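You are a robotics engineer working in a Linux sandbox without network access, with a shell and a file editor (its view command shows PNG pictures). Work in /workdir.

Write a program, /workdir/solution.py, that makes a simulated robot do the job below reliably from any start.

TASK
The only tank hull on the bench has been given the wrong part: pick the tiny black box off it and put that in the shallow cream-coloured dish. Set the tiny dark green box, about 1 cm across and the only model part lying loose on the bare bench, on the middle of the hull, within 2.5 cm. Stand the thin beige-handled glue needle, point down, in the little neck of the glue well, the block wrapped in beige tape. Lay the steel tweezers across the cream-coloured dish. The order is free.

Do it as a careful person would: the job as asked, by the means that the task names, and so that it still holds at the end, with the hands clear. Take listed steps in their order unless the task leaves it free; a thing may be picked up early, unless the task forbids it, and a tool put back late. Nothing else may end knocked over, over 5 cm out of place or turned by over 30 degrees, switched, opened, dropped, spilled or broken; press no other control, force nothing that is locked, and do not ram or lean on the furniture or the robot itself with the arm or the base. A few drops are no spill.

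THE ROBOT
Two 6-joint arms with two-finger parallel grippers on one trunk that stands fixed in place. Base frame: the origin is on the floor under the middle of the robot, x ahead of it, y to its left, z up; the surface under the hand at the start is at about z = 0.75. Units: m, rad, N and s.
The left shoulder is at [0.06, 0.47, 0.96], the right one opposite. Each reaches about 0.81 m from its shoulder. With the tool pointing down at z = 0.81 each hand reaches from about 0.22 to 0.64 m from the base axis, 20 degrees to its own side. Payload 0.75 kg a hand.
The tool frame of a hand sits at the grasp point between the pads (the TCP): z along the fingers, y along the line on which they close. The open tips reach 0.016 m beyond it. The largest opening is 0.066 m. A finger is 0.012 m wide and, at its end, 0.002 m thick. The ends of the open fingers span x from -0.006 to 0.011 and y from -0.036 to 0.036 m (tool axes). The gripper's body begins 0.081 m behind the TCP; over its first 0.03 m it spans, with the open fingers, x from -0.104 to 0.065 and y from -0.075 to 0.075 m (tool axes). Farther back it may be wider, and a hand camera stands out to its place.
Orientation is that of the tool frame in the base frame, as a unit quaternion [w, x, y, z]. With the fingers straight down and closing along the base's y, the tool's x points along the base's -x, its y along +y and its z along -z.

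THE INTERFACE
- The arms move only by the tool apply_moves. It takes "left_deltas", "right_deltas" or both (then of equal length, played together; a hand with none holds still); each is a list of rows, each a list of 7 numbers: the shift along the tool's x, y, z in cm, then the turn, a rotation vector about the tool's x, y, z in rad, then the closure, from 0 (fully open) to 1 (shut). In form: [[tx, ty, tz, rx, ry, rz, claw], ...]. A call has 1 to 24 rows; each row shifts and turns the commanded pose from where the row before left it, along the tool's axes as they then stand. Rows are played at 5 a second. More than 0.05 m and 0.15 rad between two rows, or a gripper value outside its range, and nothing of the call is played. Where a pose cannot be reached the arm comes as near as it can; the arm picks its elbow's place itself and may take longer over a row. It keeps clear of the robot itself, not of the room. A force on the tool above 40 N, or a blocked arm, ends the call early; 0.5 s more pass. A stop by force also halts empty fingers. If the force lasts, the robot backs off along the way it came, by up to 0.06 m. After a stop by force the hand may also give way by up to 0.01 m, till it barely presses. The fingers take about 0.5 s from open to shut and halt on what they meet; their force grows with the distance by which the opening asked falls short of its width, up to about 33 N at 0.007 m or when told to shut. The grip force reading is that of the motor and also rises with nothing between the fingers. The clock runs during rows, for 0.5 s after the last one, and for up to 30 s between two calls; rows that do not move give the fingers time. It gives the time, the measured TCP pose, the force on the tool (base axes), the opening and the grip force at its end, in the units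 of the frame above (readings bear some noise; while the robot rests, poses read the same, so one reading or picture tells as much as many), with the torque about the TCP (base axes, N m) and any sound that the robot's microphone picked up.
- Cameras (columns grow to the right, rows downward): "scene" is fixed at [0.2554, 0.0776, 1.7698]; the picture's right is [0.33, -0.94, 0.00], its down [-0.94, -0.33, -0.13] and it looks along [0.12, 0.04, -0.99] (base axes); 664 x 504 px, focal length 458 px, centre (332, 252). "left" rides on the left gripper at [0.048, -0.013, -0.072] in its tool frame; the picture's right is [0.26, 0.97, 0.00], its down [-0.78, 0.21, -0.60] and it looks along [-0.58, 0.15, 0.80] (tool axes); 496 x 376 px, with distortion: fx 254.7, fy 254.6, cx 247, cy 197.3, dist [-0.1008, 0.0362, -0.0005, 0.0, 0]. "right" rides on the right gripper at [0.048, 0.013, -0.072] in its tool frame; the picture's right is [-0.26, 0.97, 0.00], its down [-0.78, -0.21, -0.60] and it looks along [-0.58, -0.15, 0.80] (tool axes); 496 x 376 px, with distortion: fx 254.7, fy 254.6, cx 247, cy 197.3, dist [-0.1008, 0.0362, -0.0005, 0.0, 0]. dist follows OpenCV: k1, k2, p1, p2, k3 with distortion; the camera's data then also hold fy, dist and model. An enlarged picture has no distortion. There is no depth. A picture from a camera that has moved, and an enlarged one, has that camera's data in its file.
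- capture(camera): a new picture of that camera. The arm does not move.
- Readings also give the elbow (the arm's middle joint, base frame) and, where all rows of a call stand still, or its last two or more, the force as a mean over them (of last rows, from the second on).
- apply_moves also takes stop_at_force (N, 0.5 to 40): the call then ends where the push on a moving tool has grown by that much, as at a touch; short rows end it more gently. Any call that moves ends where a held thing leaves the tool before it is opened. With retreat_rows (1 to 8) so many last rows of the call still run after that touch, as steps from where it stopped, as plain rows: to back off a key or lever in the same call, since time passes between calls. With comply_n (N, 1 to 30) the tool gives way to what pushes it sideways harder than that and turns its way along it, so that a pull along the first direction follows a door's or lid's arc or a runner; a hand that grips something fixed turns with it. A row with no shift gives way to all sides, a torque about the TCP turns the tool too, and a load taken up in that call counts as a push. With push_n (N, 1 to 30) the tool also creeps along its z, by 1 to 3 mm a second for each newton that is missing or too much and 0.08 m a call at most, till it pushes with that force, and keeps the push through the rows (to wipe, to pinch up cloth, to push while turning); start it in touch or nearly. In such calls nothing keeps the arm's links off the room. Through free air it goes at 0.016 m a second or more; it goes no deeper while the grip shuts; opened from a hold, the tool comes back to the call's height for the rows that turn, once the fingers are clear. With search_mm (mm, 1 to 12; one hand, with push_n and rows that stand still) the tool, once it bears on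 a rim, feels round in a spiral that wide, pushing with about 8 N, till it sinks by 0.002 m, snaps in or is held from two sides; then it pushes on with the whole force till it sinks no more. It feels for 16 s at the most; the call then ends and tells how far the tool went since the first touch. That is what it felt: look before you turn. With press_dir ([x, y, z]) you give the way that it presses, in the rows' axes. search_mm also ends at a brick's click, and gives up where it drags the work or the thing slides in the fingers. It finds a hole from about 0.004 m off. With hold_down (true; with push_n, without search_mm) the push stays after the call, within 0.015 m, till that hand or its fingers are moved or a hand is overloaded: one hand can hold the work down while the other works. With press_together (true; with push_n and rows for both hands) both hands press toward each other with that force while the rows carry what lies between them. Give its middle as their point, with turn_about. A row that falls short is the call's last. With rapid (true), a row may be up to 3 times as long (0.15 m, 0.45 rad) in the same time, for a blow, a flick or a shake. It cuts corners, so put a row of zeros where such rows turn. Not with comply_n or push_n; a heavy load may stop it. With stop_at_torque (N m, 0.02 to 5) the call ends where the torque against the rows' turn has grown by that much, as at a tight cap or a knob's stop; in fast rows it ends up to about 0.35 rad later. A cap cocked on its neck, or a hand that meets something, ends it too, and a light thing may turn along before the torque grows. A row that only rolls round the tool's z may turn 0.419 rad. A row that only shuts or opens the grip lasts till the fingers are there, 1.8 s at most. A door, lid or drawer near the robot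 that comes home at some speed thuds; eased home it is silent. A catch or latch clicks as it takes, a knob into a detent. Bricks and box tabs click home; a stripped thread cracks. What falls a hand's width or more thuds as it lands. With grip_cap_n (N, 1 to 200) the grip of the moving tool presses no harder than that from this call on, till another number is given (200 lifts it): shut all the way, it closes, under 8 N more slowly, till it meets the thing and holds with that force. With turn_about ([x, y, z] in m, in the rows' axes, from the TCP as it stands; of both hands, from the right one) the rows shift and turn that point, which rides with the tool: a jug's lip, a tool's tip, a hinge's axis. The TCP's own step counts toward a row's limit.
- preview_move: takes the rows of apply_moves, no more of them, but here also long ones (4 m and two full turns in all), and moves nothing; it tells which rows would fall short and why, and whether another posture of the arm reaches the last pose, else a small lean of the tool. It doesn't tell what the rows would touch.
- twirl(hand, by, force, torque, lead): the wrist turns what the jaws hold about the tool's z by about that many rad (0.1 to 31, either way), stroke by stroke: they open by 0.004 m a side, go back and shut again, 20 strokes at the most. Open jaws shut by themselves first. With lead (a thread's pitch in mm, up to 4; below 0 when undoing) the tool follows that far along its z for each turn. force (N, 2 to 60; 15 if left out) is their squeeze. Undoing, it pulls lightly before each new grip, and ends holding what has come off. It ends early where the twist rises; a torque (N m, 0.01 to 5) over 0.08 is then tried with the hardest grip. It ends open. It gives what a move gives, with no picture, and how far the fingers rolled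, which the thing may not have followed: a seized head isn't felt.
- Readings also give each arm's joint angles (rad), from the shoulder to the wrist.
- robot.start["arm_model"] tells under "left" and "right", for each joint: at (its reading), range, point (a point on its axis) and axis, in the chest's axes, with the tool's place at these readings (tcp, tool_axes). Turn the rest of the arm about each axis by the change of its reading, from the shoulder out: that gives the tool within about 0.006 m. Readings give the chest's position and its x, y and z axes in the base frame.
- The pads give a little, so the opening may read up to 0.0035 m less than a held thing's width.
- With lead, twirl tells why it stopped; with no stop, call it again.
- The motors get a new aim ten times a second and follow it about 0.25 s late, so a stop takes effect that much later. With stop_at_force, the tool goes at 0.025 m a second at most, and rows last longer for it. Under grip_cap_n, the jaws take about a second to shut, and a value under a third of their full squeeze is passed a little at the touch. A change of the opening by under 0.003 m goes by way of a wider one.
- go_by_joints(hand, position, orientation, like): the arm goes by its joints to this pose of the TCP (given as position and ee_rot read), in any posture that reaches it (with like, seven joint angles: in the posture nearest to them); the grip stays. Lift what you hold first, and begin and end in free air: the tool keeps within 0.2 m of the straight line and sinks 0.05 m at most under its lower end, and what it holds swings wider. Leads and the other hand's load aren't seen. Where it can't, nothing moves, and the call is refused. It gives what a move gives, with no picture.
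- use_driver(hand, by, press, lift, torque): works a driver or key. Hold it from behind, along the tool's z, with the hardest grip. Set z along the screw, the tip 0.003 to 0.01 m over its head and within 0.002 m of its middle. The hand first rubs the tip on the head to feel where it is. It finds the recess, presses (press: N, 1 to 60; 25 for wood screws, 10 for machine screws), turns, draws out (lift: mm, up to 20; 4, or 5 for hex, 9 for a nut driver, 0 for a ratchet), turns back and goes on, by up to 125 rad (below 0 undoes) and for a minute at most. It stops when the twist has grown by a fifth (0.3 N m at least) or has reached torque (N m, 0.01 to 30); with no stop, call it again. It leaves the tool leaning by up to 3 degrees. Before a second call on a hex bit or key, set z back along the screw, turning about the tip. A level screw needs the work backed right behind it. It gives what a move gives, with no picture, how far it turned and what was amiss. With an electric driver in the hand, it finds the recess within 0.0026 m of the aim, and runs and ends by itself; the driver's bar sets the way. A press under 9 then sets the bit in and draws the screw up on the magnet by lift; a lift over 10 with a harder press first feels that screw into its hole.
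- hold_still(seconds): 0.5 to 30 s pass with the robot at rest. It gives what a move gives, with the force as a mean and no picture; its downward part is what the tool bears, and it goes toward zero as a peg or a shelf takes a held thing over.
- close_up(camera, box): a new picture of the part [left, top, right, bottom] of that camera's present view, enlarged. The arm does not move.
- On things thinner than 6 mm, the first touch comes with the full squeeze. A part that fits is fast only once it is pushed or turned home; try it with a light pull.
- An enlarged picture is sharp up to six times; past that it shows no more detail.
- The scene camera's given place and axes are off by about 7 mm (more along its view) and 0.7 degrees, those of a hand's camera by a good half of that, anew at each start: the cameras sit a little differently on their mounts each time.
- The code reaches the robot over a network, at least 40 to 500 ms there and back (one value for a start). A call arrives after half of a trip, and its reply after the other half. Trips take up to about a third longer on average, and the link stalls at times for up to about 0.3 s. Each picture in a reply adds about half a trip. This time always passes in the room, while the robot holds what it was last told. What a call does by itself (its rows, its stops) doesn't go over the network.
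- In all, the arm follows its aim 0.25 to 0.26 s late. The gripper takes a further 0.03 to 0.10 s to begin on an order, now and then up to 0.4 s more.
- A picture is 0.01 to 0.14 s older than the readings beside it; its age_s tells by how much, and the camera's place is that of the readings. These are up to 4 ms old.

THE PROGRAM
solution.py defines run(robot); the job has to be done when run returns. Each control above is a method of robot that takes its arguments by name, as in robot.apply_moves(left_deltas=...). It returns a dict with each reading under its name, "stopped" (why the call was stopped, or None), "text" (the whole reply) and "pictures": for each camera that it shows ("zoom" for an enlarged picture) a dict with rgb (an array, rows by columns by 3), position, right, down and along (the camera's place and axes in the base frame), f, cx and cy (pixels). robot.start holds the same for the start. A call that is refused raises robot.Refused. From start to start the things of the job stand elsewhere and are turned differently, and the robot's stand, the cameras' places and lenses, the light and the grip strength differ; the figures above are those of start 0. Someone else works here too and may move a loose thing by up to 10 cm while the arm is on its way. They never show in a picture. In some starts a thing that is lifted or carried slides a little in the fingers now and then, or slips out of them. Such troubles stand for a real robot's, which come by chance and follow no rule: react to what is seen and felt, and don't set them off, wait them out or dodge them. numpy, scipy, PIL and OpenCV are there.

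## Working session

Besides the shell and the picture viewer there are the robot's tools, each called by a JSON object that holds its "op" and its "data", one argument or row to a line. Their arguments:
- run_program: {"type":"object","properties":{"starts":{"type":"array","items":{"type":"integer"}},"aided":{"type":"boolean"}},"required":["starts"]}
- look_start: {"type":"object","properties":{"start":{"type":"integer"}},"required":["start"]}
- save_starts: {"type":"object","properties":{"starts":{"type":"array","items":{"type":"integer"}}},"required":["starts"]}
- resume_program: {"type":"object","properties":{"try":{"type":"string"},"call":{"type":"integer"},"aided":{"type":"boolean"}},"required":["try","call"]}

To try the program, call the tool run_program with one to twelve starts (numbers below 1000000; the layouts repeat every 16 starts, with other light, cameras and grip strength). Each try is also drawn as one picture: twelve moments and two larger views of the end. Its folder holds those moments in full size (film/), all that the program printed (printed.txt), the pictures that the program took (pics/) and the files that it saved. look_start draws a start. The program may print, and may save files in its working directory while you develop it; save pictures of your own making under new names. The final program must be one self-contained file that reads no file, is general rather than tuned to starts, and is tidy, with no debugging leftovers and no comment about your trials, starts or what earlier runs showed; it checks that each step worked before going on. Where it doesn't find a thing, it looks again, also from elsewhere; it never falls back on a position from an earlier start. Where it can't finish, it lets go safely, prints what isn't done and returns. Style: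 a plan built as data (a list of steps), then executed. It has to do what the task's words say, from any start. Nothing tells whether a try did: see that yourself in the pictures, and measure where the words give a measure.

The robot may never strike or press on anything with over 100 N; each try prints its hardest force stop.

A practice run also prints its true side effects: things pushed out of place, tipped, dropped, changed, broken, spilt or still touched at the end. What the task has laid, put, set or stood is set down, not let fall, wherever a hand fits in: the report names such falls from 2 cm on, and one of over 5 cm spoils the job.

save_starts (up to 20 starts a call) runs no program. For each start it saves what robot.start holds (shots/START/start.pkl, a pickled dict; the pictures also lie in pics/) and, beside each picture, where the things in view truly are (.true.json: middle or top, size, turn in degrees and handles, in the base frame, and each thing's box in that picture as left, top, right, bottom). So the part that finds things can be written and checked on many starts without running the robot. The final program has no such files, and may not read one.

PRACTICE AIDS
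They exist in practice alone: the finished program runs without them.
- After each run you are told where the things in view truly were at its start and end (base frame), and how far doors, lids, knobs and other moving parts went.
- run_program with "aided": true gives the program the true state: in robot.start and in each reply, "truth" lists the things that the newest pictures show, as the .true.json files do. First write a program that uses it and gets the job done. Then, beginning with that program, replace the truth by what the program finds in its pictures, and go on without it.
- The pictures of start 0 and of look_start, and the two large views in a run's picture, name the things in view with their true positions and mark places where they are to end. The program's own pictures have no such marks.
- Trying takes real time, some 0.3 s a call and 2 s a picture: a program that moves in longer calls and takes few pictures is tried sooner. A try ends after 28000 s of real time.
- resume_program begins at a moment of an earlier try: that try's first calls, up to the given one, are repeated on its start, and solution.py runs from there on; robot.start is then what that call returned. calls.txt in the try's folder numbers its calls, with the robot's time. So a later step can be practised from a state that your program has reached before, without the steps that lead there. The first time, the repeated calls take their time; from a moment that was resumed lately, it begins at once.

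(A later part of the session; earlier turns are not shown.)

```bash
cd /workdir; cat src/20_camera.py src/30_sheet.py src/35_find.py src/36_things.py
```

```text
# ---------------------------------------------------------------- pictures

class Camera:
    """One picture and the place it was taken from."""

    def __init__(self, picture):
        self.rgb = np.asarray(picture["rgb"], np.uint8)
        self.p = np.array(picture["position"], float)
        self.R = Rotation.from_matrix(np.array([picture[k] for k in ("right", "down", "along")]).T).as_matrix()
        self.focal = np.array([picture["f"], picture.get("fy", picture["f"])], float)
        self.centre = np.array([picture["cx"], picture["cy"]], float) - 0.5
        self.lens = np.array(picture.get("dist", np.zeros(5)), float)
        self.usable = np.ones(self.rgb.shape[:2], bool)

    def placed(self, p, R):
        other = copy.copy(self)
        other.p, other.R = p, R
        return other

    def shifted(self, error):
        return self.placed(self.p + error[:3], turn(error[3:]) @ self.R)

    def project(self, points):
        local = (np.asarray(points, float) - self.p) @ self.R
        depth = np.maximum(local[..., 2], 1e-4)
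        x, y = local[..., 0] / depth, local[..., 1] / depth
        if self.lens.any():
            k1, k2, p1, p2, k3 = self.lens
            r = np.minimum(x * x + y * y, 4.0)
            gain = 1 + r * (k1 + r * (k2 + r * k3))
            x, y = x * gain + 2 * p1 * x * y + p2 * (r + 2 * x * x), y * gain + p1 * (r + 2 * y * y) + 2 * p2 * x * y
        return np.stack([x, y], -1) * self.focal + self.centre

    def ray(self, pixels):
        flat = (np.asarray(pixels, float) - self.centre) / self.focal
        if self.lens.any():
            flat = cv2.undistortPoints(flat.reshape(-1, 1, 2), np.eye(3), self.lens).reshape(flat.shape)
        return unit(np.concatenate([flat, np.ones(flat.shape[:-1] + (1,))], -1) @ self.R.T)

    def on_level(self, pixels, z):
        ray = self.ray(pixels)
        return self.p + ray * ((z - self.p[2]) / ray[..., 2])[..., None]


class Grid:
    """A level rectangle of the room as an image: +x is up, +y is left."""

    def __init__(self, low, high, step):
        self.corner, self.step = np.array(high[:2], float), step
        self.shape = tuple(np.round((self.corner - low[:2]) / step).astype(int))

    @classmethod
    def around(cls, point, radius, step):
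        return cls(point[:2] - radius, point[:2] + radius, step)

    def world(self, pixels, z=BENCH):
        flat = self.corner - np.asarray(pixels, float)[..., ::-1] * self.step
        return np.concatenate([flat, np.zeros(flat.shape[:-1] + (1,)) + z], -1)

    def pixel(self, points):
        return ((self.corner - np.asarray(points)[..., :2]) / self.step)[..., ::-1]

    def points(self, z=BENCH):
        return self.world(np.dstack(np.mgrid[:self.shape[0], :self.shape[1]][::-1]), z)

    def draw(self, camera, image, z):
        """The camera's image laid onto the level z, and which part of that it shows."""
        where = camera.project(self.points(z)).astype(np.float32)
        return (cv2.remap(image, where, None, cv2.INTER_LINEAR, borderMode=cv2.BORDER_REPLICATE),
                cv2.remap(camera.usable.astype(np.uint8), where, None, cv2.INTER_NEAREST) > 0)


WORK_LOW, WORK_HIGH = np.array([0.17, -0.16]), np.array([0.80, 0.53])


def expose_like(tile, whole):
    """Undo the exposure that a close-up chose for itself."""
    pixels = np.dstack(np.mgrid[4:tile.rgb.shape[0]:8, 4:tile.rgb.shape[1]:8][::-1])
    there = whole.project(tile.p + tile.ray(pixels)).astype(np.float32)
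    ratio = (cv2.remap(whole.rgb, there, None, cv2.INTER_LINEAR) + 1.0) / (tile.rgb[4::8, 4::8] + 1.0)
    tile.rgb = tile.rgb * np.median(ratio, axis=(0, 1)).astype(np.float32)
    return tile


def scene_tiles(robot, whole, low, high, detail=0.0006):
    """Close-ups by the scene camera that together cover this part of the bench."""
    rows, columns = whole.rgb.shape[:2]
    wanted = whole.project(Grid(low, high, 0.01).points().reshape(-1, 3))
    wanted = wanted[(wanted >= 0).all(1) & (wanted < (columns, rows)).all(1)]
    if not len(wanted):
        return []
    share = float(np.clip(detail * whole.focal[0] / (whole.p[2] - BENCH), 1 / 6, 1))
    size = np.array([columns, rows]) * share
    first, last = wanted.min(0) - 2, wanted.max(0) + 2
    counts = np.ceil((last - first) / (size - 4)).astype(int)
    corners = [np.linspace(a, b - s, n) if n > 1 else [(a + b - s) / 2] for a, b, s, n in zip(first, last, size, counts)]
    tiles = []
    for corner in itertools.product(*corners):
        corner = np.clip(corner, 0, (columns, rows) - size)
        if ((wanted >= corner) & (wanted <= corner + size)).all(1).any():
            box = [int(v) for v in (*corner, *(corner + size))]
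            tiles.append(expose_like(Camera(robot.close_up(camera="scene", box=box)["pictures"]["zoom"]), whole))
    return tiles


def blur(image, sigma):
    return cv2.GaussianBlur(image, (0, 0), sigma)


def disc(radius):
    return cv2.getStructuringElement(cv2.MORPH_ELLIPSE, (2 * int(round(radius)) + 1,) * 2)


def square(width):
    return np.ones((2 * int(width / 2) + 1,) * 2, np.uint8)


def grow(mask, radius):
    return cv2.dilate(mask.astype(np.uint8), disc(radius)) > 0


def shrink(mask, radius):
    return cv2.erode(mask.astype(np.uint8), disc(radius)) > 0


def tones(rgb):
    """Lightness, yellowness and redness, as logarithms so that exposure and cast only shift them."""
    r, g, b = np.moveaxis(np.log(rgb.astype(np.float32) + 4), -1, 0)
    return np.dstack([(r + g + b) / 3, (r + g) / 2 - b, r - g])


def bench_tone(camera):
    """The tone of the bare bench: the bulk of the light pixels that are least yellow."""
    image, seen = Grid(WORK_LOW, WORK_HIGH, 0.004).draw(camera, camera.rgb, BENCH)
    pixels = tones(image if seen.sum() > 300 else camera.rgb)[seen if seen.sum() > 300 else camera.usable]
    pixels = pixels[pixels[:, 0] > np.percentile(pixels[:, 0], 85) - 0.45]
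    return np.median(pixels[pixels[:, 1] < np.percentile(pixels[:, 1], 15) + 0.06], axis=0)


class Sheet:
    """A picture and its close-ups, laid onto one level and seen from above; the bare bench has tone zero."""

    def __init__(self, grid, z, cameras):
        self.grid, self.z, self.eye = grid, z, cameras[0].p
        self.tone = np.zeros(grid.shape + (3,), np.float32)
        self.seen = np.zeros(grid.shape, bool)
        bare = bench_tone(cameras[0])
        for camera in cameras:
            image = tones(camera.rgb) - bare
            fineness = grid.step * camera.focal[0] / np.linalg.norm(camera.p - grid.world(np.array(grid.shape[::-1]) / 2, z))
            if fineness > 1.3:
                image = blur(image, 0.45 * fineness)
            drawn, seen = grid.draw(camera, image, z)
            self.tone[seen] = drawn[seen]
            self.seen |= seen
        self.light, self.yellow, self.red = (np.ascontiguousarray(self.tone[..., k]) for k in range(3))

    def px(self, length):
        return length / self.grid.step

    def smooth(self, image, length):
        return blur(image, max(0.5, self.px(length)))

    def darker(self, width):
        """How much darker than their surroundings the things under this width are."""
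        return cv2.morphologyEx(self.light, cv2.MORPH_BLACKHAT, square(self.px(width)))

    def near(self, point, radius):
        return np.linalg.norm(self.grid.points()[..., :2] - point[:2], axis=-1) < radius

    def sample(self, image, points):
        """The image at these rows of points; not a number where the sheet shows nothing."""
        where = self.grid.pixel(points).astype(np.float32)
        return cv2.remap(np.where(self.seen, image, np.nan).astype(np.float32), where, None, cv2.INTER_LINEAR,
                         borderMode=cv2.BORDER_CONSTANT, borderValue=np.nan)


# ---------------------------------------------------------------- finding things

def ramp(values, none, full):
    return np.clip((values - none) / (full - none), 0.0, 1.0)


def share(samples, allowed=0.3):
    """The mean of each row of samples; unseen ones beyond the allowed part count as zero."""
    seen = np.isfinite(samples).sum(1)
    return np.nansum(samples, 1) / np.maximum(seen, (1 - allowed) * samples.shape[1])


def patch(us, vs):
    """Pattern points in millimetres: u along a thing, v across it."""
    return np.array(list(itertools.product(np.atleast_1d(us), np.atleast_1d(vs)))) / 1000


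def ring(radius, count=24):
    angles = np.arange(count) * 2 * np.pi / count
    return np.stack([np.cos(angles), np.sin(angles)], -1) * radius / 1000


def search(sheet, score, where, spacing, turns=1, period=np.pi, least=0.5, most=1):
    """Places and turns at which a pattern scores best. `score` is given a way to sample images under it."""
    def rate(poses):
        def probe(image, pattern):
            cos, sin = np.cos(poses[:, 2:]), np.sin(poses[:, 2:])
            u, v = pattern.T
            return sheet.sample(image, np.stack([poses[:, :1] + u * cos - v * sin, poses[:, 1:2] + u * sin + v * cos], -1))

        return np.nan_to_num(score(probe))

    stride = max(1, int(round(sheet.px(spacing))))
    spots = sheet.grid.world(np.argwhere((where & sheet.seen)[::stride, ::stride])[:, ::-1] * stride)[:, :2]
    if not len(spots):
        return []
    poses = np.array([(*spot, angle) for spot in spots for angle in np.arange(turns) * period / turns])
    scores = np.concatenate([rate(poses[k:k + 30000]) for k in range(0, len(poses), 30000)])
    nudges = np.array(list(itertools.product(range(-2, 3), range(-2, 3), range(-2, 3) if turns > 1 else [0])))
    found = []
    for _ in range(most + 3):
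        pose = poses[np.argmax(scores)]
        if scores.max() < 0.4 * least:
            break
        turned = np.cos((poses[:, 2] - pose[2]) * 2 * np.pi / period) < 0
        scores[(np.linalg.norm(poses[:, :2] - pose[:2], axis=1) < 4 * spacing) & ~turned] = 0
        for scale in (0.5, 0.5, 0.25, 0.12):
            trials = pose + nudges * scale * np.array([spacing, spacing, period / turns])
            rated = rate(trials)
            pose = trials[rated > rated.max() - 0.004].mean(0)
        found.append(Thing(at=at_height(pose, sheet.z), angle=pose[2], score=float(rated.max())))
    kept = []
    for thing in sorted(found, key=lambda t: -t.score):
        if thing.score >= least and all(apart(thing.at, other.at) > 4 * spacing for other in kept):
            kept.append(thing)
    return kept[:most]


def best(things):
    return things[0] if things else None


def sheet_of(pictures, z, step, around=None, radius=None):
    return Sheet(Grid(WORK_LOW, WORK_HIGH, step) if around is None else Grid.around(around, radius, step), z, pictures)


DECK, RIM, DISH_FLOOR, NECK_TOP, LID_TOP = (BENCH + h for h in (0.013, 0.013, 0.0015, 0.039, 0.131))
DISH_RADIUS, BOX_HEIGHT, TWEEZERS_HALF = 0.0475, 0.003, 0.07
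HANDLE_HALF, HANDLE_RADIUS, WIRE = 0.012, 0.002, 0.044


def greenness(sheet, length):
    return sheet.smooth(sheet.yellow - 2 * sheet.red, length)


def find_hull(pictures, around=None, radius=None):
    """A dull green deck between two dark tracks."""
    sheet = sheet_of(pictures, DECK, 0.001, around, radius)
    dark = ramp(sheet.light, -0.45, -0.75)
    deck = dark * ramp(greenness(sheet, 0.0012), 0.09, 0.19)
    along = np.linspace(-40, 40, 9)

    def score(probe):
        body = np.minimum(share(probe(deck, patch(along, [-12, -6, 6, 12]))),
                          share(probe(dark - deck, patch(along, [-18, -16.5, 16.5, 18]))) + 0.2)
        ends = share(np.c_[probe(dark, patch([-48, -45, 45, 48], [-16, 0, 16])),
                           probe(1 - dark, patch([-58, -53, 53, 58], [-16, 0, 16]))], 0.5)
        return body * ends * (0.5 + 0.5 * share(probe(1 - dark, patch(along, [-32, 32])), 0.5))

    return best(search(sheet, score, sheet.smooth(deck, 0.005) > 0.5, 0.004, 18, least=0.45))


def find_dish(pictures, around=None, radius=None):
    """A cream disc with nothing of that colour just outside it."""
    sheet = sheet_of(pictures, RIM, 0.001, around, radius)
    cream = ramp(sheet.smooth(sheet.yellow, 0.0007), 0.12, 0.27)
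    inside, outside = (np.concatenate([ring(r, 32) for r in radii]) for radii in ((38, 43, 46), (49, 52, 57)))

    def score(probe):
        return share(probe(cream, inside), 0.45) * share(probe(1 - cream, outside), 0.45)

    return best(search(sheet, score, sheet.smooth(cream, 0.03) > 0.25, 0.005, least=0.68))


def find_boxes(pictures, colour, level, around=None, radius=None):
    """Tiny boxes of this colour lying at that level, those on the barest ground first."""
    sheet = sheet_of(pictures, level + 0.7 * BOX_HEIGHT, 0.0005 if radius is None else max(0.0002, radius / 300), around, radius)
    light, green = sheet.smooth(sheet.light, 0.0003), greenness(sheet, 0.0004)
    likeness = np.where(sheet.seen, -np.maximum(light, -1.7) + (2 if colour == "green" else -2) * green, 0).astype(np.float32)
    raised = cv2.morphologyEx(likeness, cv2.MORPH_TOPHAT, square(sheet.px(0.011)))
    peak = cv2.dilate(sheet.smooth(raised, 0.001), square(sheet.px(0.008)))
    blobs = grow(shrink(raised > np.maximum(0.58 * peak, 0.25), sheet.px(0.0007)), sheet.px(0.0007))
    bare = ((light > -0.6) & (abs(sheet.yellow) < 0.12)).astype(np.float32)
    boxes = []
    for outline in cv2.findContours(blobs.astype(np.uint8), cv2.RETR_LIST, cv2.CHAIN_APPROX_NONE)[0]:
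        corners = sheet.grid.world(cv2.boxPoints(cv2.minAreaRect(outline)), level)
        short, long = sorted(np.diff(corners[:3], axis=0), key=np.linalg.norm)
        width, length = (np.linalg.norm(side) + sheet.grid.step for side in (short, long))
        filled = cv2.contourArea(outline) * sheet.grid.step ** 2 / (np.linalg.norm(np.cross(short, long)) + 1e-12)
        if not (0.0062 < length < 0.0115 and 0.0025 < width < min(0.008, length / 1.1) and filled > 0.7):
            continue
        at = corners.mean(0)
        shade, tint = (np.median(sheet.sample(image, at[:2] + ring(1)[None])) for image in (light, green))
        whole = np.isfinite(sheet.sample(light, at[:2] + ring(5.5)[None])).all()
        if whole and ((tint > 0.31 and shade < -0.85) if colour == "green" else (tint < 0.14 and shade < -1.2)):
            ground = share(sheet.sample(bare, at[:2] + np.r_[ring(9), ring(14), ring(20), ring(28)][None]), 0.6)[0]
            boxes.append(Thing(at=at, angle=bearing(long), width=width, length=length, score=ground))
    return sorted(boxes, key=lambda box: -box.score)


def on_deck(box, hull, within=0.04):
    offset = turn(-hull.angle * UP) @ (box.at - hull.at)
    return abs(offset[0]) < within and abs(offset[1]) < 0.0125


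def find_tweezers(pictures, around=None, radius=None, level=BENCH):
    """A narrow grey V; its angle points from the hinge to the tips."""
    sheet = sheet_of(pictures, level + 0.003, 0.001, around, radius)
    thin = ramp(sheet.darker(0.016), 0.05, 0.22) * (abs(sheet.smooth(sheet.red, 0.001)) < 0.1)
    plain = 1 - np.maximum(thin, ramp(sheet.light, -0.7, -1.0))
    along = np.linspace(-66, 66, 20)
    spread = np.interp(along, [-70, -45, 70], [0, 0.5, 6.5])

    def blades(extra):
        return np.stack([np.r_[along, along], np.r_[spread + extra, -spread - extra]], -1) / 1000

    near = np.maximum(thin, 0.8 * cv2.dilate(thin, disc(2)))

    def score(probe):
        ends = share(np.c_[probe(near, patch(-68, 0)), probe(near, patch(67, [-6.5, 6.5])),
                           probe(1 - thin, patch([-74, -80], 0)), probe(1 - thin, patch([74, 80], [-7, 7]))], 0.6)
        return share(probe(near, blades(0))) * share(probe(plain, np.r_[blades(8), blades(12)])) * (0.7 + 0.3 * ends)

    lonely = sheet.smooth(plain, 0.015) > 0.45
    return best(search(sheet, score, (near > 0.5) & lonely & (sheet.smooth(thin, 0.003) > 0.3), 0.003, 90, 2 * np.pi, least=0.6))


def find_needle(pictures, around=None, radius=None, level=BENCH):
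    """A beige handle with a fine wire; it is placed by its handle, and its angle points to the tip."""
    sheet = sheet_of(pictures, level + HANDLE_RADIUS, 0.0005, around, radius)
    handle = ramp(sheet.darker(0.009), 0.08, 0.22) * ramp(sheet.smooth(sheet.yellow, 0.0005), 0.3, 0.48)
    wire = ramp(sheet.darker(0.003), 0.04, 0.14)
    near = np.maximum(wire, 0.8 * cv2.dilate(wire, disc(3)))
    clear = 1 - np.maximum(wire, handle)
    along = np.linspace(15, 52, 12)

    def score(probe):
        grip = share(probe(handle, patch(np.linspace(-11, 11, 9), [-1, 0, 1])))
        ends = share(probe(1 - handle, patch([-15, -13, 13, 15], [-1.3, 1.3])))
        sides = share(probe(clear, np.r_[patch(along, [-3.5, 3.5]), patch([-9, -3, 3, 9], [-5, 5])]))
        return grip * share(probe(near, patch(along, 0)), 0.5) * sides * (0.6 + 0.4 * ends)

    return best(search(sheet, score, sheet.smooth(handle, 0.0015) > 0.5, 0.0015, 120, 2 * np.pi, least=0.5))


def find_neck(pictures, around=None, radius=None):
    """A pale ring round a darker hole, with beige tape all about it."""
    sheet = sheet_of(pictures, NECK_TOP, 0.0006 if radius is None else max(0.0002, radius / 300), around, radius)
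    light, yellow = sheet.smooth(sheet.light, 0.0002), sheet.smooth(sheet.yellow, 0.0005)
    grey, beige = ramp(yellow, 0.3, 0.15), ramp(yellow, 0.2, 0.35)

    def score(probe):
        rim = probe(light, ring(5.8))
        step = share(ramp(rim - probe(light, ring(4.4)), 0.0, 0.3) + ramp(rim - probe(light, ring(3.0)), 0.0, 0.3)) / 2
        return step * share(probe(grey, ring(5.8))) * share(probe(beige, np.r_[ring(15), ring(19)]), 0.5)

    where = (sheet.smooth(grey, 0.002) > 0.5) & (sheet.smooth(beige, 0.012) > 0.45)
    return best(search(sheet, score, where, 0.0012, least=0.45))


def find_lids(pictures):
    """The plain pale tops of the bottles, which are what stands tallest here."""
    sheet = sheet_of(pictures, LID_TOP, 0.001)
    pale = ramp(sheet.light, -0.1, 0.02) * ramp(sheet.smooth(sheet.yellow + sheet.red, 0.001), 0.02, 0.06) * (sheet.red < 0.1)

    def score(probe):
        step = probe(sheet.light, ring(11.5)) - probe(sheet.light, ring(16.5))
        return share(probe(pale, np.r_[ring(5), ring(12)])) * share(ramp(step, 0.0, 0.08))

    return search(sheet, score, sheet.smooth(pale, 0.005) > 0.6, 0.003, least=0.6, most=4)
```

```bash
cd /workdir; cat src/50_job.py src/55_locate.py src/60_steps.py dev/x5.py
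```

```text
# ---------------------------------------------------------------- what is known of the bench

LOW_THINGS, TALL_THINGS = block((0, 0), 9.0, BENCH + 0.018), block((0, 0), 9.0, BENCH + 0.14)
ASIDE = {"left": (np.array([0.2, 0.72, 0.98]), tool_axes(1.06)), "right": (np.array([0.3, -0.5, 1.0]), tool_axes(0.0))}
# Views that register the hand's camera: the spot looked at, then facing, pitch and roll in degrees.
TOUR = [((0.46, 0.27), 0, 0, 0), ((0.36, 0.20), -20, -15, 15), ((0.32, 0.13), -90, -30, 0), ((0.32, 0.13), -60, -10, -15),
        ((0.43, 0.17), -90, 0, 0), ((0.38, 0.15), -150, -10, 0), ((0.38, 0.15), 45, -10, 10), ((0.38, 0.15), 90, -20, 0),
        ((0.32, 0.13), 0, -30, 0), ((0.36, 0.10), -30, 25, 0), ((0.35, 0.12), -75, 25, 0), ((0.42, 0.22), -100, 0, 25),
        ((0.40, 0.20), -45, 0, -25)]
NO_LOAD = np.zeros((0, 3))


def viewpoint(arm, point, R, distance, slant):
    """Where the fingertips go so that the camera sees a point this far off, `slant` from the fingers' direction."""
    return point - distance * (R @ unit([-slant, 0.1, 1.0])) - R @ (arm.mount[0] - TIP)


class Job:
    """The two arms, and where things were last seen."""

    def __init__(self, robot):
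        self.robot = robot
        self.arm, self.helper = Arm(robot, "left"), Arm(robot, "right")
        self.scene_error = np.zeros(6)
        self.seen = {}
        self.lids = []
        self.held = None

    def blocks(self, *without):
        if not self.lids:
            return [TALL_THINGS]
        blocks = [block(lid.at, radius, top) for lid in self.lids for radius, top in ((0.03, 0.868), (0.018, 0.888))]
        for name, thing in self.seen.items():
            if name not in without and not (self.held and self.held.name == name):
                blocks += SHAPES[name](thing)
        return blocks

    def load(self):
        return self.held.points if self.held else NO_LOAD

    def go(self, p, R, *without, margin=0.012):
        travel(self.arm, p, R, self.blocks(*without), self.load(), margin)
        self.check_hold()

    def room(self, p, R, gap, *without):
        """How clear of other things the hand would be at this pose; None if the arm does not reach it."""
        if self.arm.posture(p, R) is None:
            return None
        blocks = self.blocks(*without)
        return min(clearance(p + BODY_POINTS @ R.T, self.blocks() + [LOW_THINGS]),
                   clearance(p + np.r_[finger_points(gap), self.load()] @ R.T, blocks))

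    def check_hold(self):
        if self.held and self.arm.opening < self.held.thinnest:
            name, self.held = self.held.name, None
            raise Trouble(f"the {name} is not in the fingers")

    def step_aside(self):
        if self.held:
            self.go(np.array([0.27, 0.52, BENCH + 0.045]), self.held.level_axes)
        else:
            self.go(*ASIDE["left"], margin=0.03)

    def scene(self):
        whole = Camera(self.robot.capture(camera="scene")["pictures"]["scene"])
        return [camera.shifted(self.scene_error) for camera in [whole] + scene_tiles(self.robot, whole, WORK_LOW, WORK_HIGH)]

    def calibrate(self):
        travel(self.helper, *ASIDE["right"], [TALL_THINGS])
        self.step_aside()
        scene, views = self.scene(), []
        for spot, *angles in TOUR:
            R = tool_axes(*np.radians(angles))
            places = [viewpoint(self.arm, at_height(spot, BENCH), R, distance, 0.26 if angles[1] < 20 else 0.1)
                      for distance in np.arange(0.2, 0.5, 0.005)]
            place = min(places, key=lambda p: abs(p[2] - TALL_THINGS.top - 0.035))
            if self.arm.posture(place, R) is not None:
                self.go(place, R)
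                views.append(self.arm.look())
        self.scene_error, agreeing = calibrate(self.arm, scene, views)
        DEBUG and print('cal', agreeing, np.degrees(self.arm.errors[:6]).round(1))

    def update(self, name, pictures, around=None, radius=None):
        thing = FINDERS[name](self, pictures, around, radius)
        DEBUG and print('  see', name, thing and (thing.at.round(4), round(np.degrees(thing.angle)), round(thing.score, 2), getattr(thing, 'placed', '')))
        if thing:
            self.seen[name] = thing
        return thing

    def survey(self):
        self.step_aside()
        pictures = self.scene()
        self.lids = find_lids(pictures) or self.lids
        return {name for name in FINDERS if self.update(name, pictures)}

    def view(self, point, R, distance, slant, radius):
        """Bring the camera to bear on a point, with the hand turned as near to R as there is room for."""
        options = sorted(itertools.product((0, 0.02, 0.05, 0.09), (0, 0.2, -0.2, 0.4, -0.4), (0, 0.2, -0.2, 0.4, -0.4)),
                         key=lambda option: 8 * option[0] + abs(option[1]) + abs(option[2]))
        for farther, pitch, roll in options:
            leaning = R @ turn([roll, pitch, 0])
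            p = viewpoint(self.arm, point, leaning, distance + farther, slant)
            points = p + np.r_[finger_points(self.arm.gap), self.load()] @ leaning.T
            if points[:, 2].min() > LOW_THINGS.top + 0.005 and (self.room(p, leaning, self.arm.gap) or 0) > 0.012:
                self.go(p, leaning)
                return self.arm.examine(point, radius)
        raise Trouble(f"there is no room to look at {np.round(point, 3)}")


def locate_box(colour):
    def locate(job, pictures, around, radius):
        hull, dish = job.seen.get("hull"), job.seen.get("dish")

        def on_hull(box):
            return hull and on_deck(box, hull)

        def in_dish(box):
            return dish and apart(box.at, dish.at) < DISH_RADIUS

        def loose(box):
            return box.score > 0.6 and not in_dish(box)

        places = [(DECK, hull, on_hull), (BENCH, None, loose)] + [(DISH_FLOOR, dish, in_dish)] * (colour == "black")
        for level, holder, belongs in places:
            area = (holder.at, 0.055) if holder and around is None else (around, radius)
            for box in filter(belongs, find_boxes(pictures, colour, level, *area)):
                box.placed = belongs is in_dish if colour == "black" else belongs is on_hull and apart(box.at, hull.at) < 0.018
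                return box
        return None

    return locate


def locate_tweezers(job, pictures, around, radius):
    dish = job.seen.get("dish")
    tweezers = find_tweezers(pictures, around, radius)
    if dish and (tweezers is None or apart(tweezers.at, dish.at) < DISH_RADIUS):
        tweezers = find_tweezers(pictures, dish.at, 0.12, RIM)
        if tweezers:
            along, across, _ = abs(turn(-tweezers.angle * UP) @ (tweezers.at - dish.at))
            tweezers.level = RIM
            tweezers.placed = across < 0.025 and along + np.sqrt(DISH_RADIUS ** 2 - across ** 2) < TWEEZERS_HALF - 0.005
    elif tweezers:
        tweezers.level, tweezers.placed = BENCH, False
    return tweezers


def locate_needle(job, pictures, around, radius):
    needle = find_needle(pictures, around, radius)
    if needle:
        needle.placed = False
    return needle


def locate_dish(job, pictures, around, radius):
    dish = find_dish(pictures, around, radius)
    if dish:
        sheet = sheet_of(pictures, DISH_FLOOR, 0.001, dish.at, 0.05)
        free = sheet.seen & sheet.near(dish.at, 0.039) & (sheet.darker(0.05) < 0.55)
        space = cv2.distanceTransform(free.astype(np.uint8), cv2.DIST_L2, 5)
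        _, widest, _, pixel = cv2.minMaxLoc(space)
        dish.spot, dish.space = sheet.grid.world(pixel, DISH_FLOOR), widest * sheet.grid.step
    return dish


FINDERS = {
    "hull": lambda job, *where: find_hull(*where),
    "dish": locate_dish,
    "well": lambda job, *where: find_neck(*where),
    "black box": locate_box("black"),
    "green box": locate_box("green"),
    "tweezers": locate_tweezers,
    "needle": locate_needle,
}
SHAPES = {
    "hull": lambda hull: [block(hull.at, 0.022, BENCH + 0.018, 0.034 * heading(hull.angle))],
    "dish": lambda dish: [block(dish.at, DISH_RADIUS, RIM)],
    "well": lambda neck: [block(neck.at, 0.062, NECK_TOP - 0.008), block(neck.at, 0.008, NECK_TOP)],
    "black box": lambda box: [],
    "green box": lambda box: [],
    "tweezers": lambda t: [block(t.at, 0.007, t.level + 0.009, (TWEEZERS_HALF - 0.005) * heading(t.angle))],
    "needle": lambda needle: [block(needle.at, 0.035, NECK_TOP + 0.05)] * needle.placed,
}


# ---------------------------------------------------------------- picking up and setting down

SQUEEZE = 12.0
HOVER = 0.025


def choose_axes(job, point, gap, options, *without):
    """Of (cost, facing, pitch, roll), the one with the best mix of low cost and room."""
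    chosen, lowest = None, np.inf
    for cost, *angles in sorted(options):
        if cost >= lowest:
            break
        R = tool_axes(*angles)
        room = job.room(point, R, gap, *without)
        if room is None or room < 0.002 or job.arm.posture(point + HOVER * UP, R) is None:
            continue
        cost += 60 * max(0.0, 0.02 - room) + 0.05 * abs(job.arm.posture(point, R)[5])
        if cost < lowest:
            chosen, lowest = Thing(R=R, facing=angles[0], pitch=angles[1], roll=angles[2]), cost
    if chosen is None:
        raise Trouble(f"there is no room for the hand at {np.round(point, 3)}")
    DEBUG and print('  axes', np.degrees([chosen.facing, chosen.pitch, chosen.roll]).round(), round(lowest, 2))
    return chosen


def leanings(facings, pitches, rolls):
    """Options for choose_axes from (cost, facing) pairs and from pitches and rolls in degrees."""
    return [(cost + abs(pitch) + 1.5 * abs(roll), facing, pitch, roll)
            for cost, facing in facings for pitch in np.radians(pitches) for roll in np.radians(rolls)]


def touch_down(arm, point, R, gap):
    """Lower the fingertips onto the surface at this point, until they bear on it lightly."""
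    lowest = -(finger_points(gap) @ R.T)[:, 2].min()
    arm.move(point + (lowest + 0.006) * UP, R, within=0.001, stride=0.008)
    closed = -(finger_points(0.004) @ R.T)[:, 2].min()
    for depth in (0.002, 0.004, 0.006):
        left = arm.move(point + (closed - depth) * UP, R, stride=0.003, touching=True)
        if -left[2] > 0.0012 + lowest - closed:
            break


def lift(job, height):
    p, R = job.arm.true_pose()
    job.arm.move(p + height * UP, R, stride=0.008)
    job.check_hold()


def grasp(job, name, point, axes, gap, thinnest, points=NO_LOAD):
    arm = job.arm
    arm.grip(gap)
    job.go(point + HOVER * UP, axes.R, name, margin=0.006)
    touch_down(arm, point, axes.R, gap)
    arm.grip(0.0, grip_cap_n=SQUEEZE)
    DEBUG and print('  gap', arm.opening, arm.reply['left_grasp_force'])
    job.held = Thing(name=name, thinnest=thinnest, pitch=axes.pitch, level_axes=tool_axes(0.0, axes.pitch), points=points)
    lift(job, HOVER)
    DEBUG and print('  gap', arm.opening, arm.reply['left_grasp_force'])


def release(job, wider):
    job.held = None
    job.arm.grip(job.arm.opening + wider)
    lift(job, HOVER)
    job.arm.grip(FULL_GAP)


def steady(job, name, plan, radius):
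    """Plan an approach and look from it, again and again until the thing is where the plan had it."""
    for _ in range(4):
        before = job.seen[name]
        axes, pictures = plan(before)
        thing = job.update(name, pictures, before.at, radius)
        if thing is None:
            raise Trouble(f"the {name} is not where it was")
        if apart(thing.at, before.at) < 0.012:
            return thing, axes
    raise Trouble(f"the {name} does not stay in its place")


def pick_box(job, name):
    gap = 0.02

    def axes_for(box):
        facings = [(0.0 if k % 2 == 0 else 0.8, box.angle + k * np.pi / 2) for k in range(4)]
        return choose_axes(job, box.at, gap, leanings(facings, (0, 10, -10, 20, -20), (0, 10, -10)),
                           *["hull"] * int(box.at[2] == DECK), *["dish"] * int(box.at[2] == DISH_FLOOR))

    job.arm.grip(FULL_GAP)
    box, _ = steady(job, name, lambda box: (None, job.view(box.at, axes_for(box).R, 0.125, 0.35, 0.02)), 0.04)
    grasp(job, name, box.at, axes_for(box), gap, 0.0012)


def put_box(job, name, holder, spot, facings):
    def plan(thing):
        axes = choose_axes(job, spot(thing), 0.012, leanings(facings(thing), np.degrees(job.held.pitch) + np.array([0, 8, -8, 16, -16]),
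                                                            (0, 8, -8)), holder)
        return axes, job.view(thing.at, axes.R, 0.135, 0.25, 0.05)

    before = job.seen[holder]
    thing, axes = steady(job, holder, plan, 0.17)
    point = spot(thing)
    if holder == "dish" and apart(thing.at, before.at) < 0.004:
        point = spot(before)
    job.go(point + HOVER * UP, axes.R, margin=0.006)
    touch_down(job.arm, point, axes.R, 0.005)
    job.check_hold()
    release(job, 0.007)
    box = job.update(name, job.arm.examine(point, 0.02), point, 0.03)
    if not (box and box.placed):
        raise Trouble(f"the {name} is not seen on the {holder}")


def put_in_dish(job, name):
    put_box(job, name, "dish", lambda dish: dish.spot, lambda dish: [(0.0, f) for f in np.radians(np.arange(-90, 91, 30))])


def put_on_hull(job, name):
    put_box(job, name, "hull", lambda hull: hull.at, lambda hull: [(0.0, hull.angle + side * np.pi / 2) for side in (-1, 1)])


def pick_tweezers(job, name):
    gap = 0.026

    def axes_for(tweezers):
        facings = [(0.0, tweezers.angle), (0.0, tweezers.angle + np.pi)]
        return choose_axes(job, at_height(tweezers.at, tweezers.level), gap,
                           leanings(facings, np.arange(-40, 41, 5), np.arange(-35, 36, 5)), name, *["dish"] * int(tweezers.level == RIM))

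    job.arm.grip(FULL_GAP)
    tweezers, _ = steady(job, name, lambda t: (None, job.view(t.at, axes_for(t).R, 0.19, 0.45, 0.075)), 0.19)
    axes, point = axes_for(tweezers), at_height(tweezers.at, tweezers.level)
    points = np.linspace(-TWEEZERS_HALF, TWEEZERS_HALF, 9)[:, None] * heading(tweezers.angle) @ axes.R
    grasp(job, name, point, axes, gap, 0.0003, points)


def lay_tweezers(job, name):
    def plan(dish):
        facings = [(0.0, f) for f in np.radians(np.arange(-165, 166, 15))]
        axes = choose_axes(job, dish.at, 0.02, leanings(facings, [np.degrees(job.held.pitch)], (0, 8, -8, 16, -16)), "dish")
        return axes, job.view(dish.at, axes.R, 0.135, 0.25, 0.05)

    dish, axes = steady(job, "dish", plan, 0.17)
    job.go(dish.at + HOVER * UP, axes.R, margin=0.006)
    touch_down(job.arm, dish.at, axes.R, 0.004)
    job.check_hold()
    release(job, 0.02)
    tweezers = job.update(name, job.view(dish.at, axes.R, 0.19, 0.45, 0.075), dish.at, 0.15)
    if not (tweezers and tweezers.placed):
        raise Trouble("the tweezers are not seen across the dish")


DEBUG=True
import pickle
def slim(c):
    d=dict(c.__dict__);d['rgb']=np.clip(d['rgb'],0,400).astype(np.float16) if d['rgb'].dtype!=np.uint8 else d['rgb'];return d
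def run(robot):
    LOG=dict(moves=[],pics=[])
    old=Arm.follow
    def follow(self,path,**o):
        q0,c0=self.q.copy(),self.command.copy();r=old(self,path,**o)
        if self.side=='left':LOG['moves'].append((q0,c0,np.array(path),self.command.copy(),self.q.copy()))
        return r
    Arm.follow=follow
    job=Job(robot);job.calibrate();job.survey();arm,hp=job.arm,job.helper
    def truth():
        t=robot.capture(camera='scene')['truth']
        return t
    def nd(rep):
        return [(t['centre'],t['yaw'],t['tilt'],t['foot_top_z']) for t in rep if t['name']=='glue needle']
    try:
        def axes_for(n):
            return choose_axes(job,at_height(n.at,BENCH),0.014,[(.1*k,n.angle+np.pi,np.radians(-30+5*k),0) for k in range(5)])
        n,_=steady(job,'needle',lambda n:(None,job.view(n.at+.02*heading(n.angle),axes_for(n).R,.16,.3,.045)),.14)
        axes=axes_for(n);point=at_height(n.at,BENCH)+.002*heading(n.angle)
        grasp(job,'needle',point,axes,0.014,0.001)
        d=heading(n.angle)@axes.R;g=(.0038*UP-.004*UP*0)@axes.R*0
        job.held.points=np.array([g+d*s for s in(-.014,0,.02,.04,.054)]);tipl=job.held.points[-1]
        LOG['pics'].append(('lifted',[slim(c) for c in arm.examine(arm.true_pose()[0]+arm.true_pose()[1]@(d*.03),.035)],arm.true_pose(),nd(truth())))
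        neck=job.seen['well'].at;f=np.radians(-45);R=tool_axes(f,np.pi/2+axes.pitch)
        above=neck+.008*UP-R@tipl
        job.go(above-.035*heading(f),R,margin=.008)
        arm.move(above-.035*heading(f),R,within=.002)
        P=arm.examine(neck,.02);LOG['pics'].append(('off',[slim(c) for c in P],arm.true_pose(),nd(truth())))
        k=find_neck(P,neck,.03);print('neck',k and ((k.at-neck)*1e3).round(1),k and k.score)
        Rh=tool_axes(np.radians(55),np.radians(28));ph=viewpoint(hp,neck+.015*UP,Rh,.27,.45);print(ph,hp.posture(ph,Rh))
        travel(hp,ph,Rh,job.blocks())
        P=hp.examine(neck+.02*UP,.06);LOG['pics'].append(('r0',[slim(c) for c in P],arm.true_pose(),[]))
        k=find_neck(P,neck,.06);print('neck r',k and ((k.at-neck)*1e3).round(1),k and k.score)
        c=k.at if k else neck
        arm.move(above,R,within=.001,stride=.008)
        for depth in(0,.016,.024,.030):
            if depth:arm.move(above-depth*UP,R,stride=.004,touching=True)
            T=nd(truth());print(depth,T)
            LOG['pics'].append(('r%g'%depth,[slim(c) for c in hp.examine(c+.02*UP,.04)],arm.true_pose(),T))
        job.held=None;arm.grip(.012);print(nd(truth()));arm.grip(.03)
        arm.move(arm.true_pose()[0]-.04*R[:,2],R);print(nd(truth()))
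        LOG['pics'].append(('end',[slim(c) for c in hp.examine(c+.02*UP,.04)],arm.true_pose(),[]))
        arm.grip(FULL_GAP);arm.move(arm.true_pose()[0]+.05*UP,R)
        travel(hp,*ASIDE['right'],job.blocks());job.survey()
    except Trouble as e: print('TROUBLE',e)
    LOG['seen']=job.seen;LOG['errors']=arm.errors
    pickle.dump((robot.start,LOG),open('log.pkl','wb'))
```

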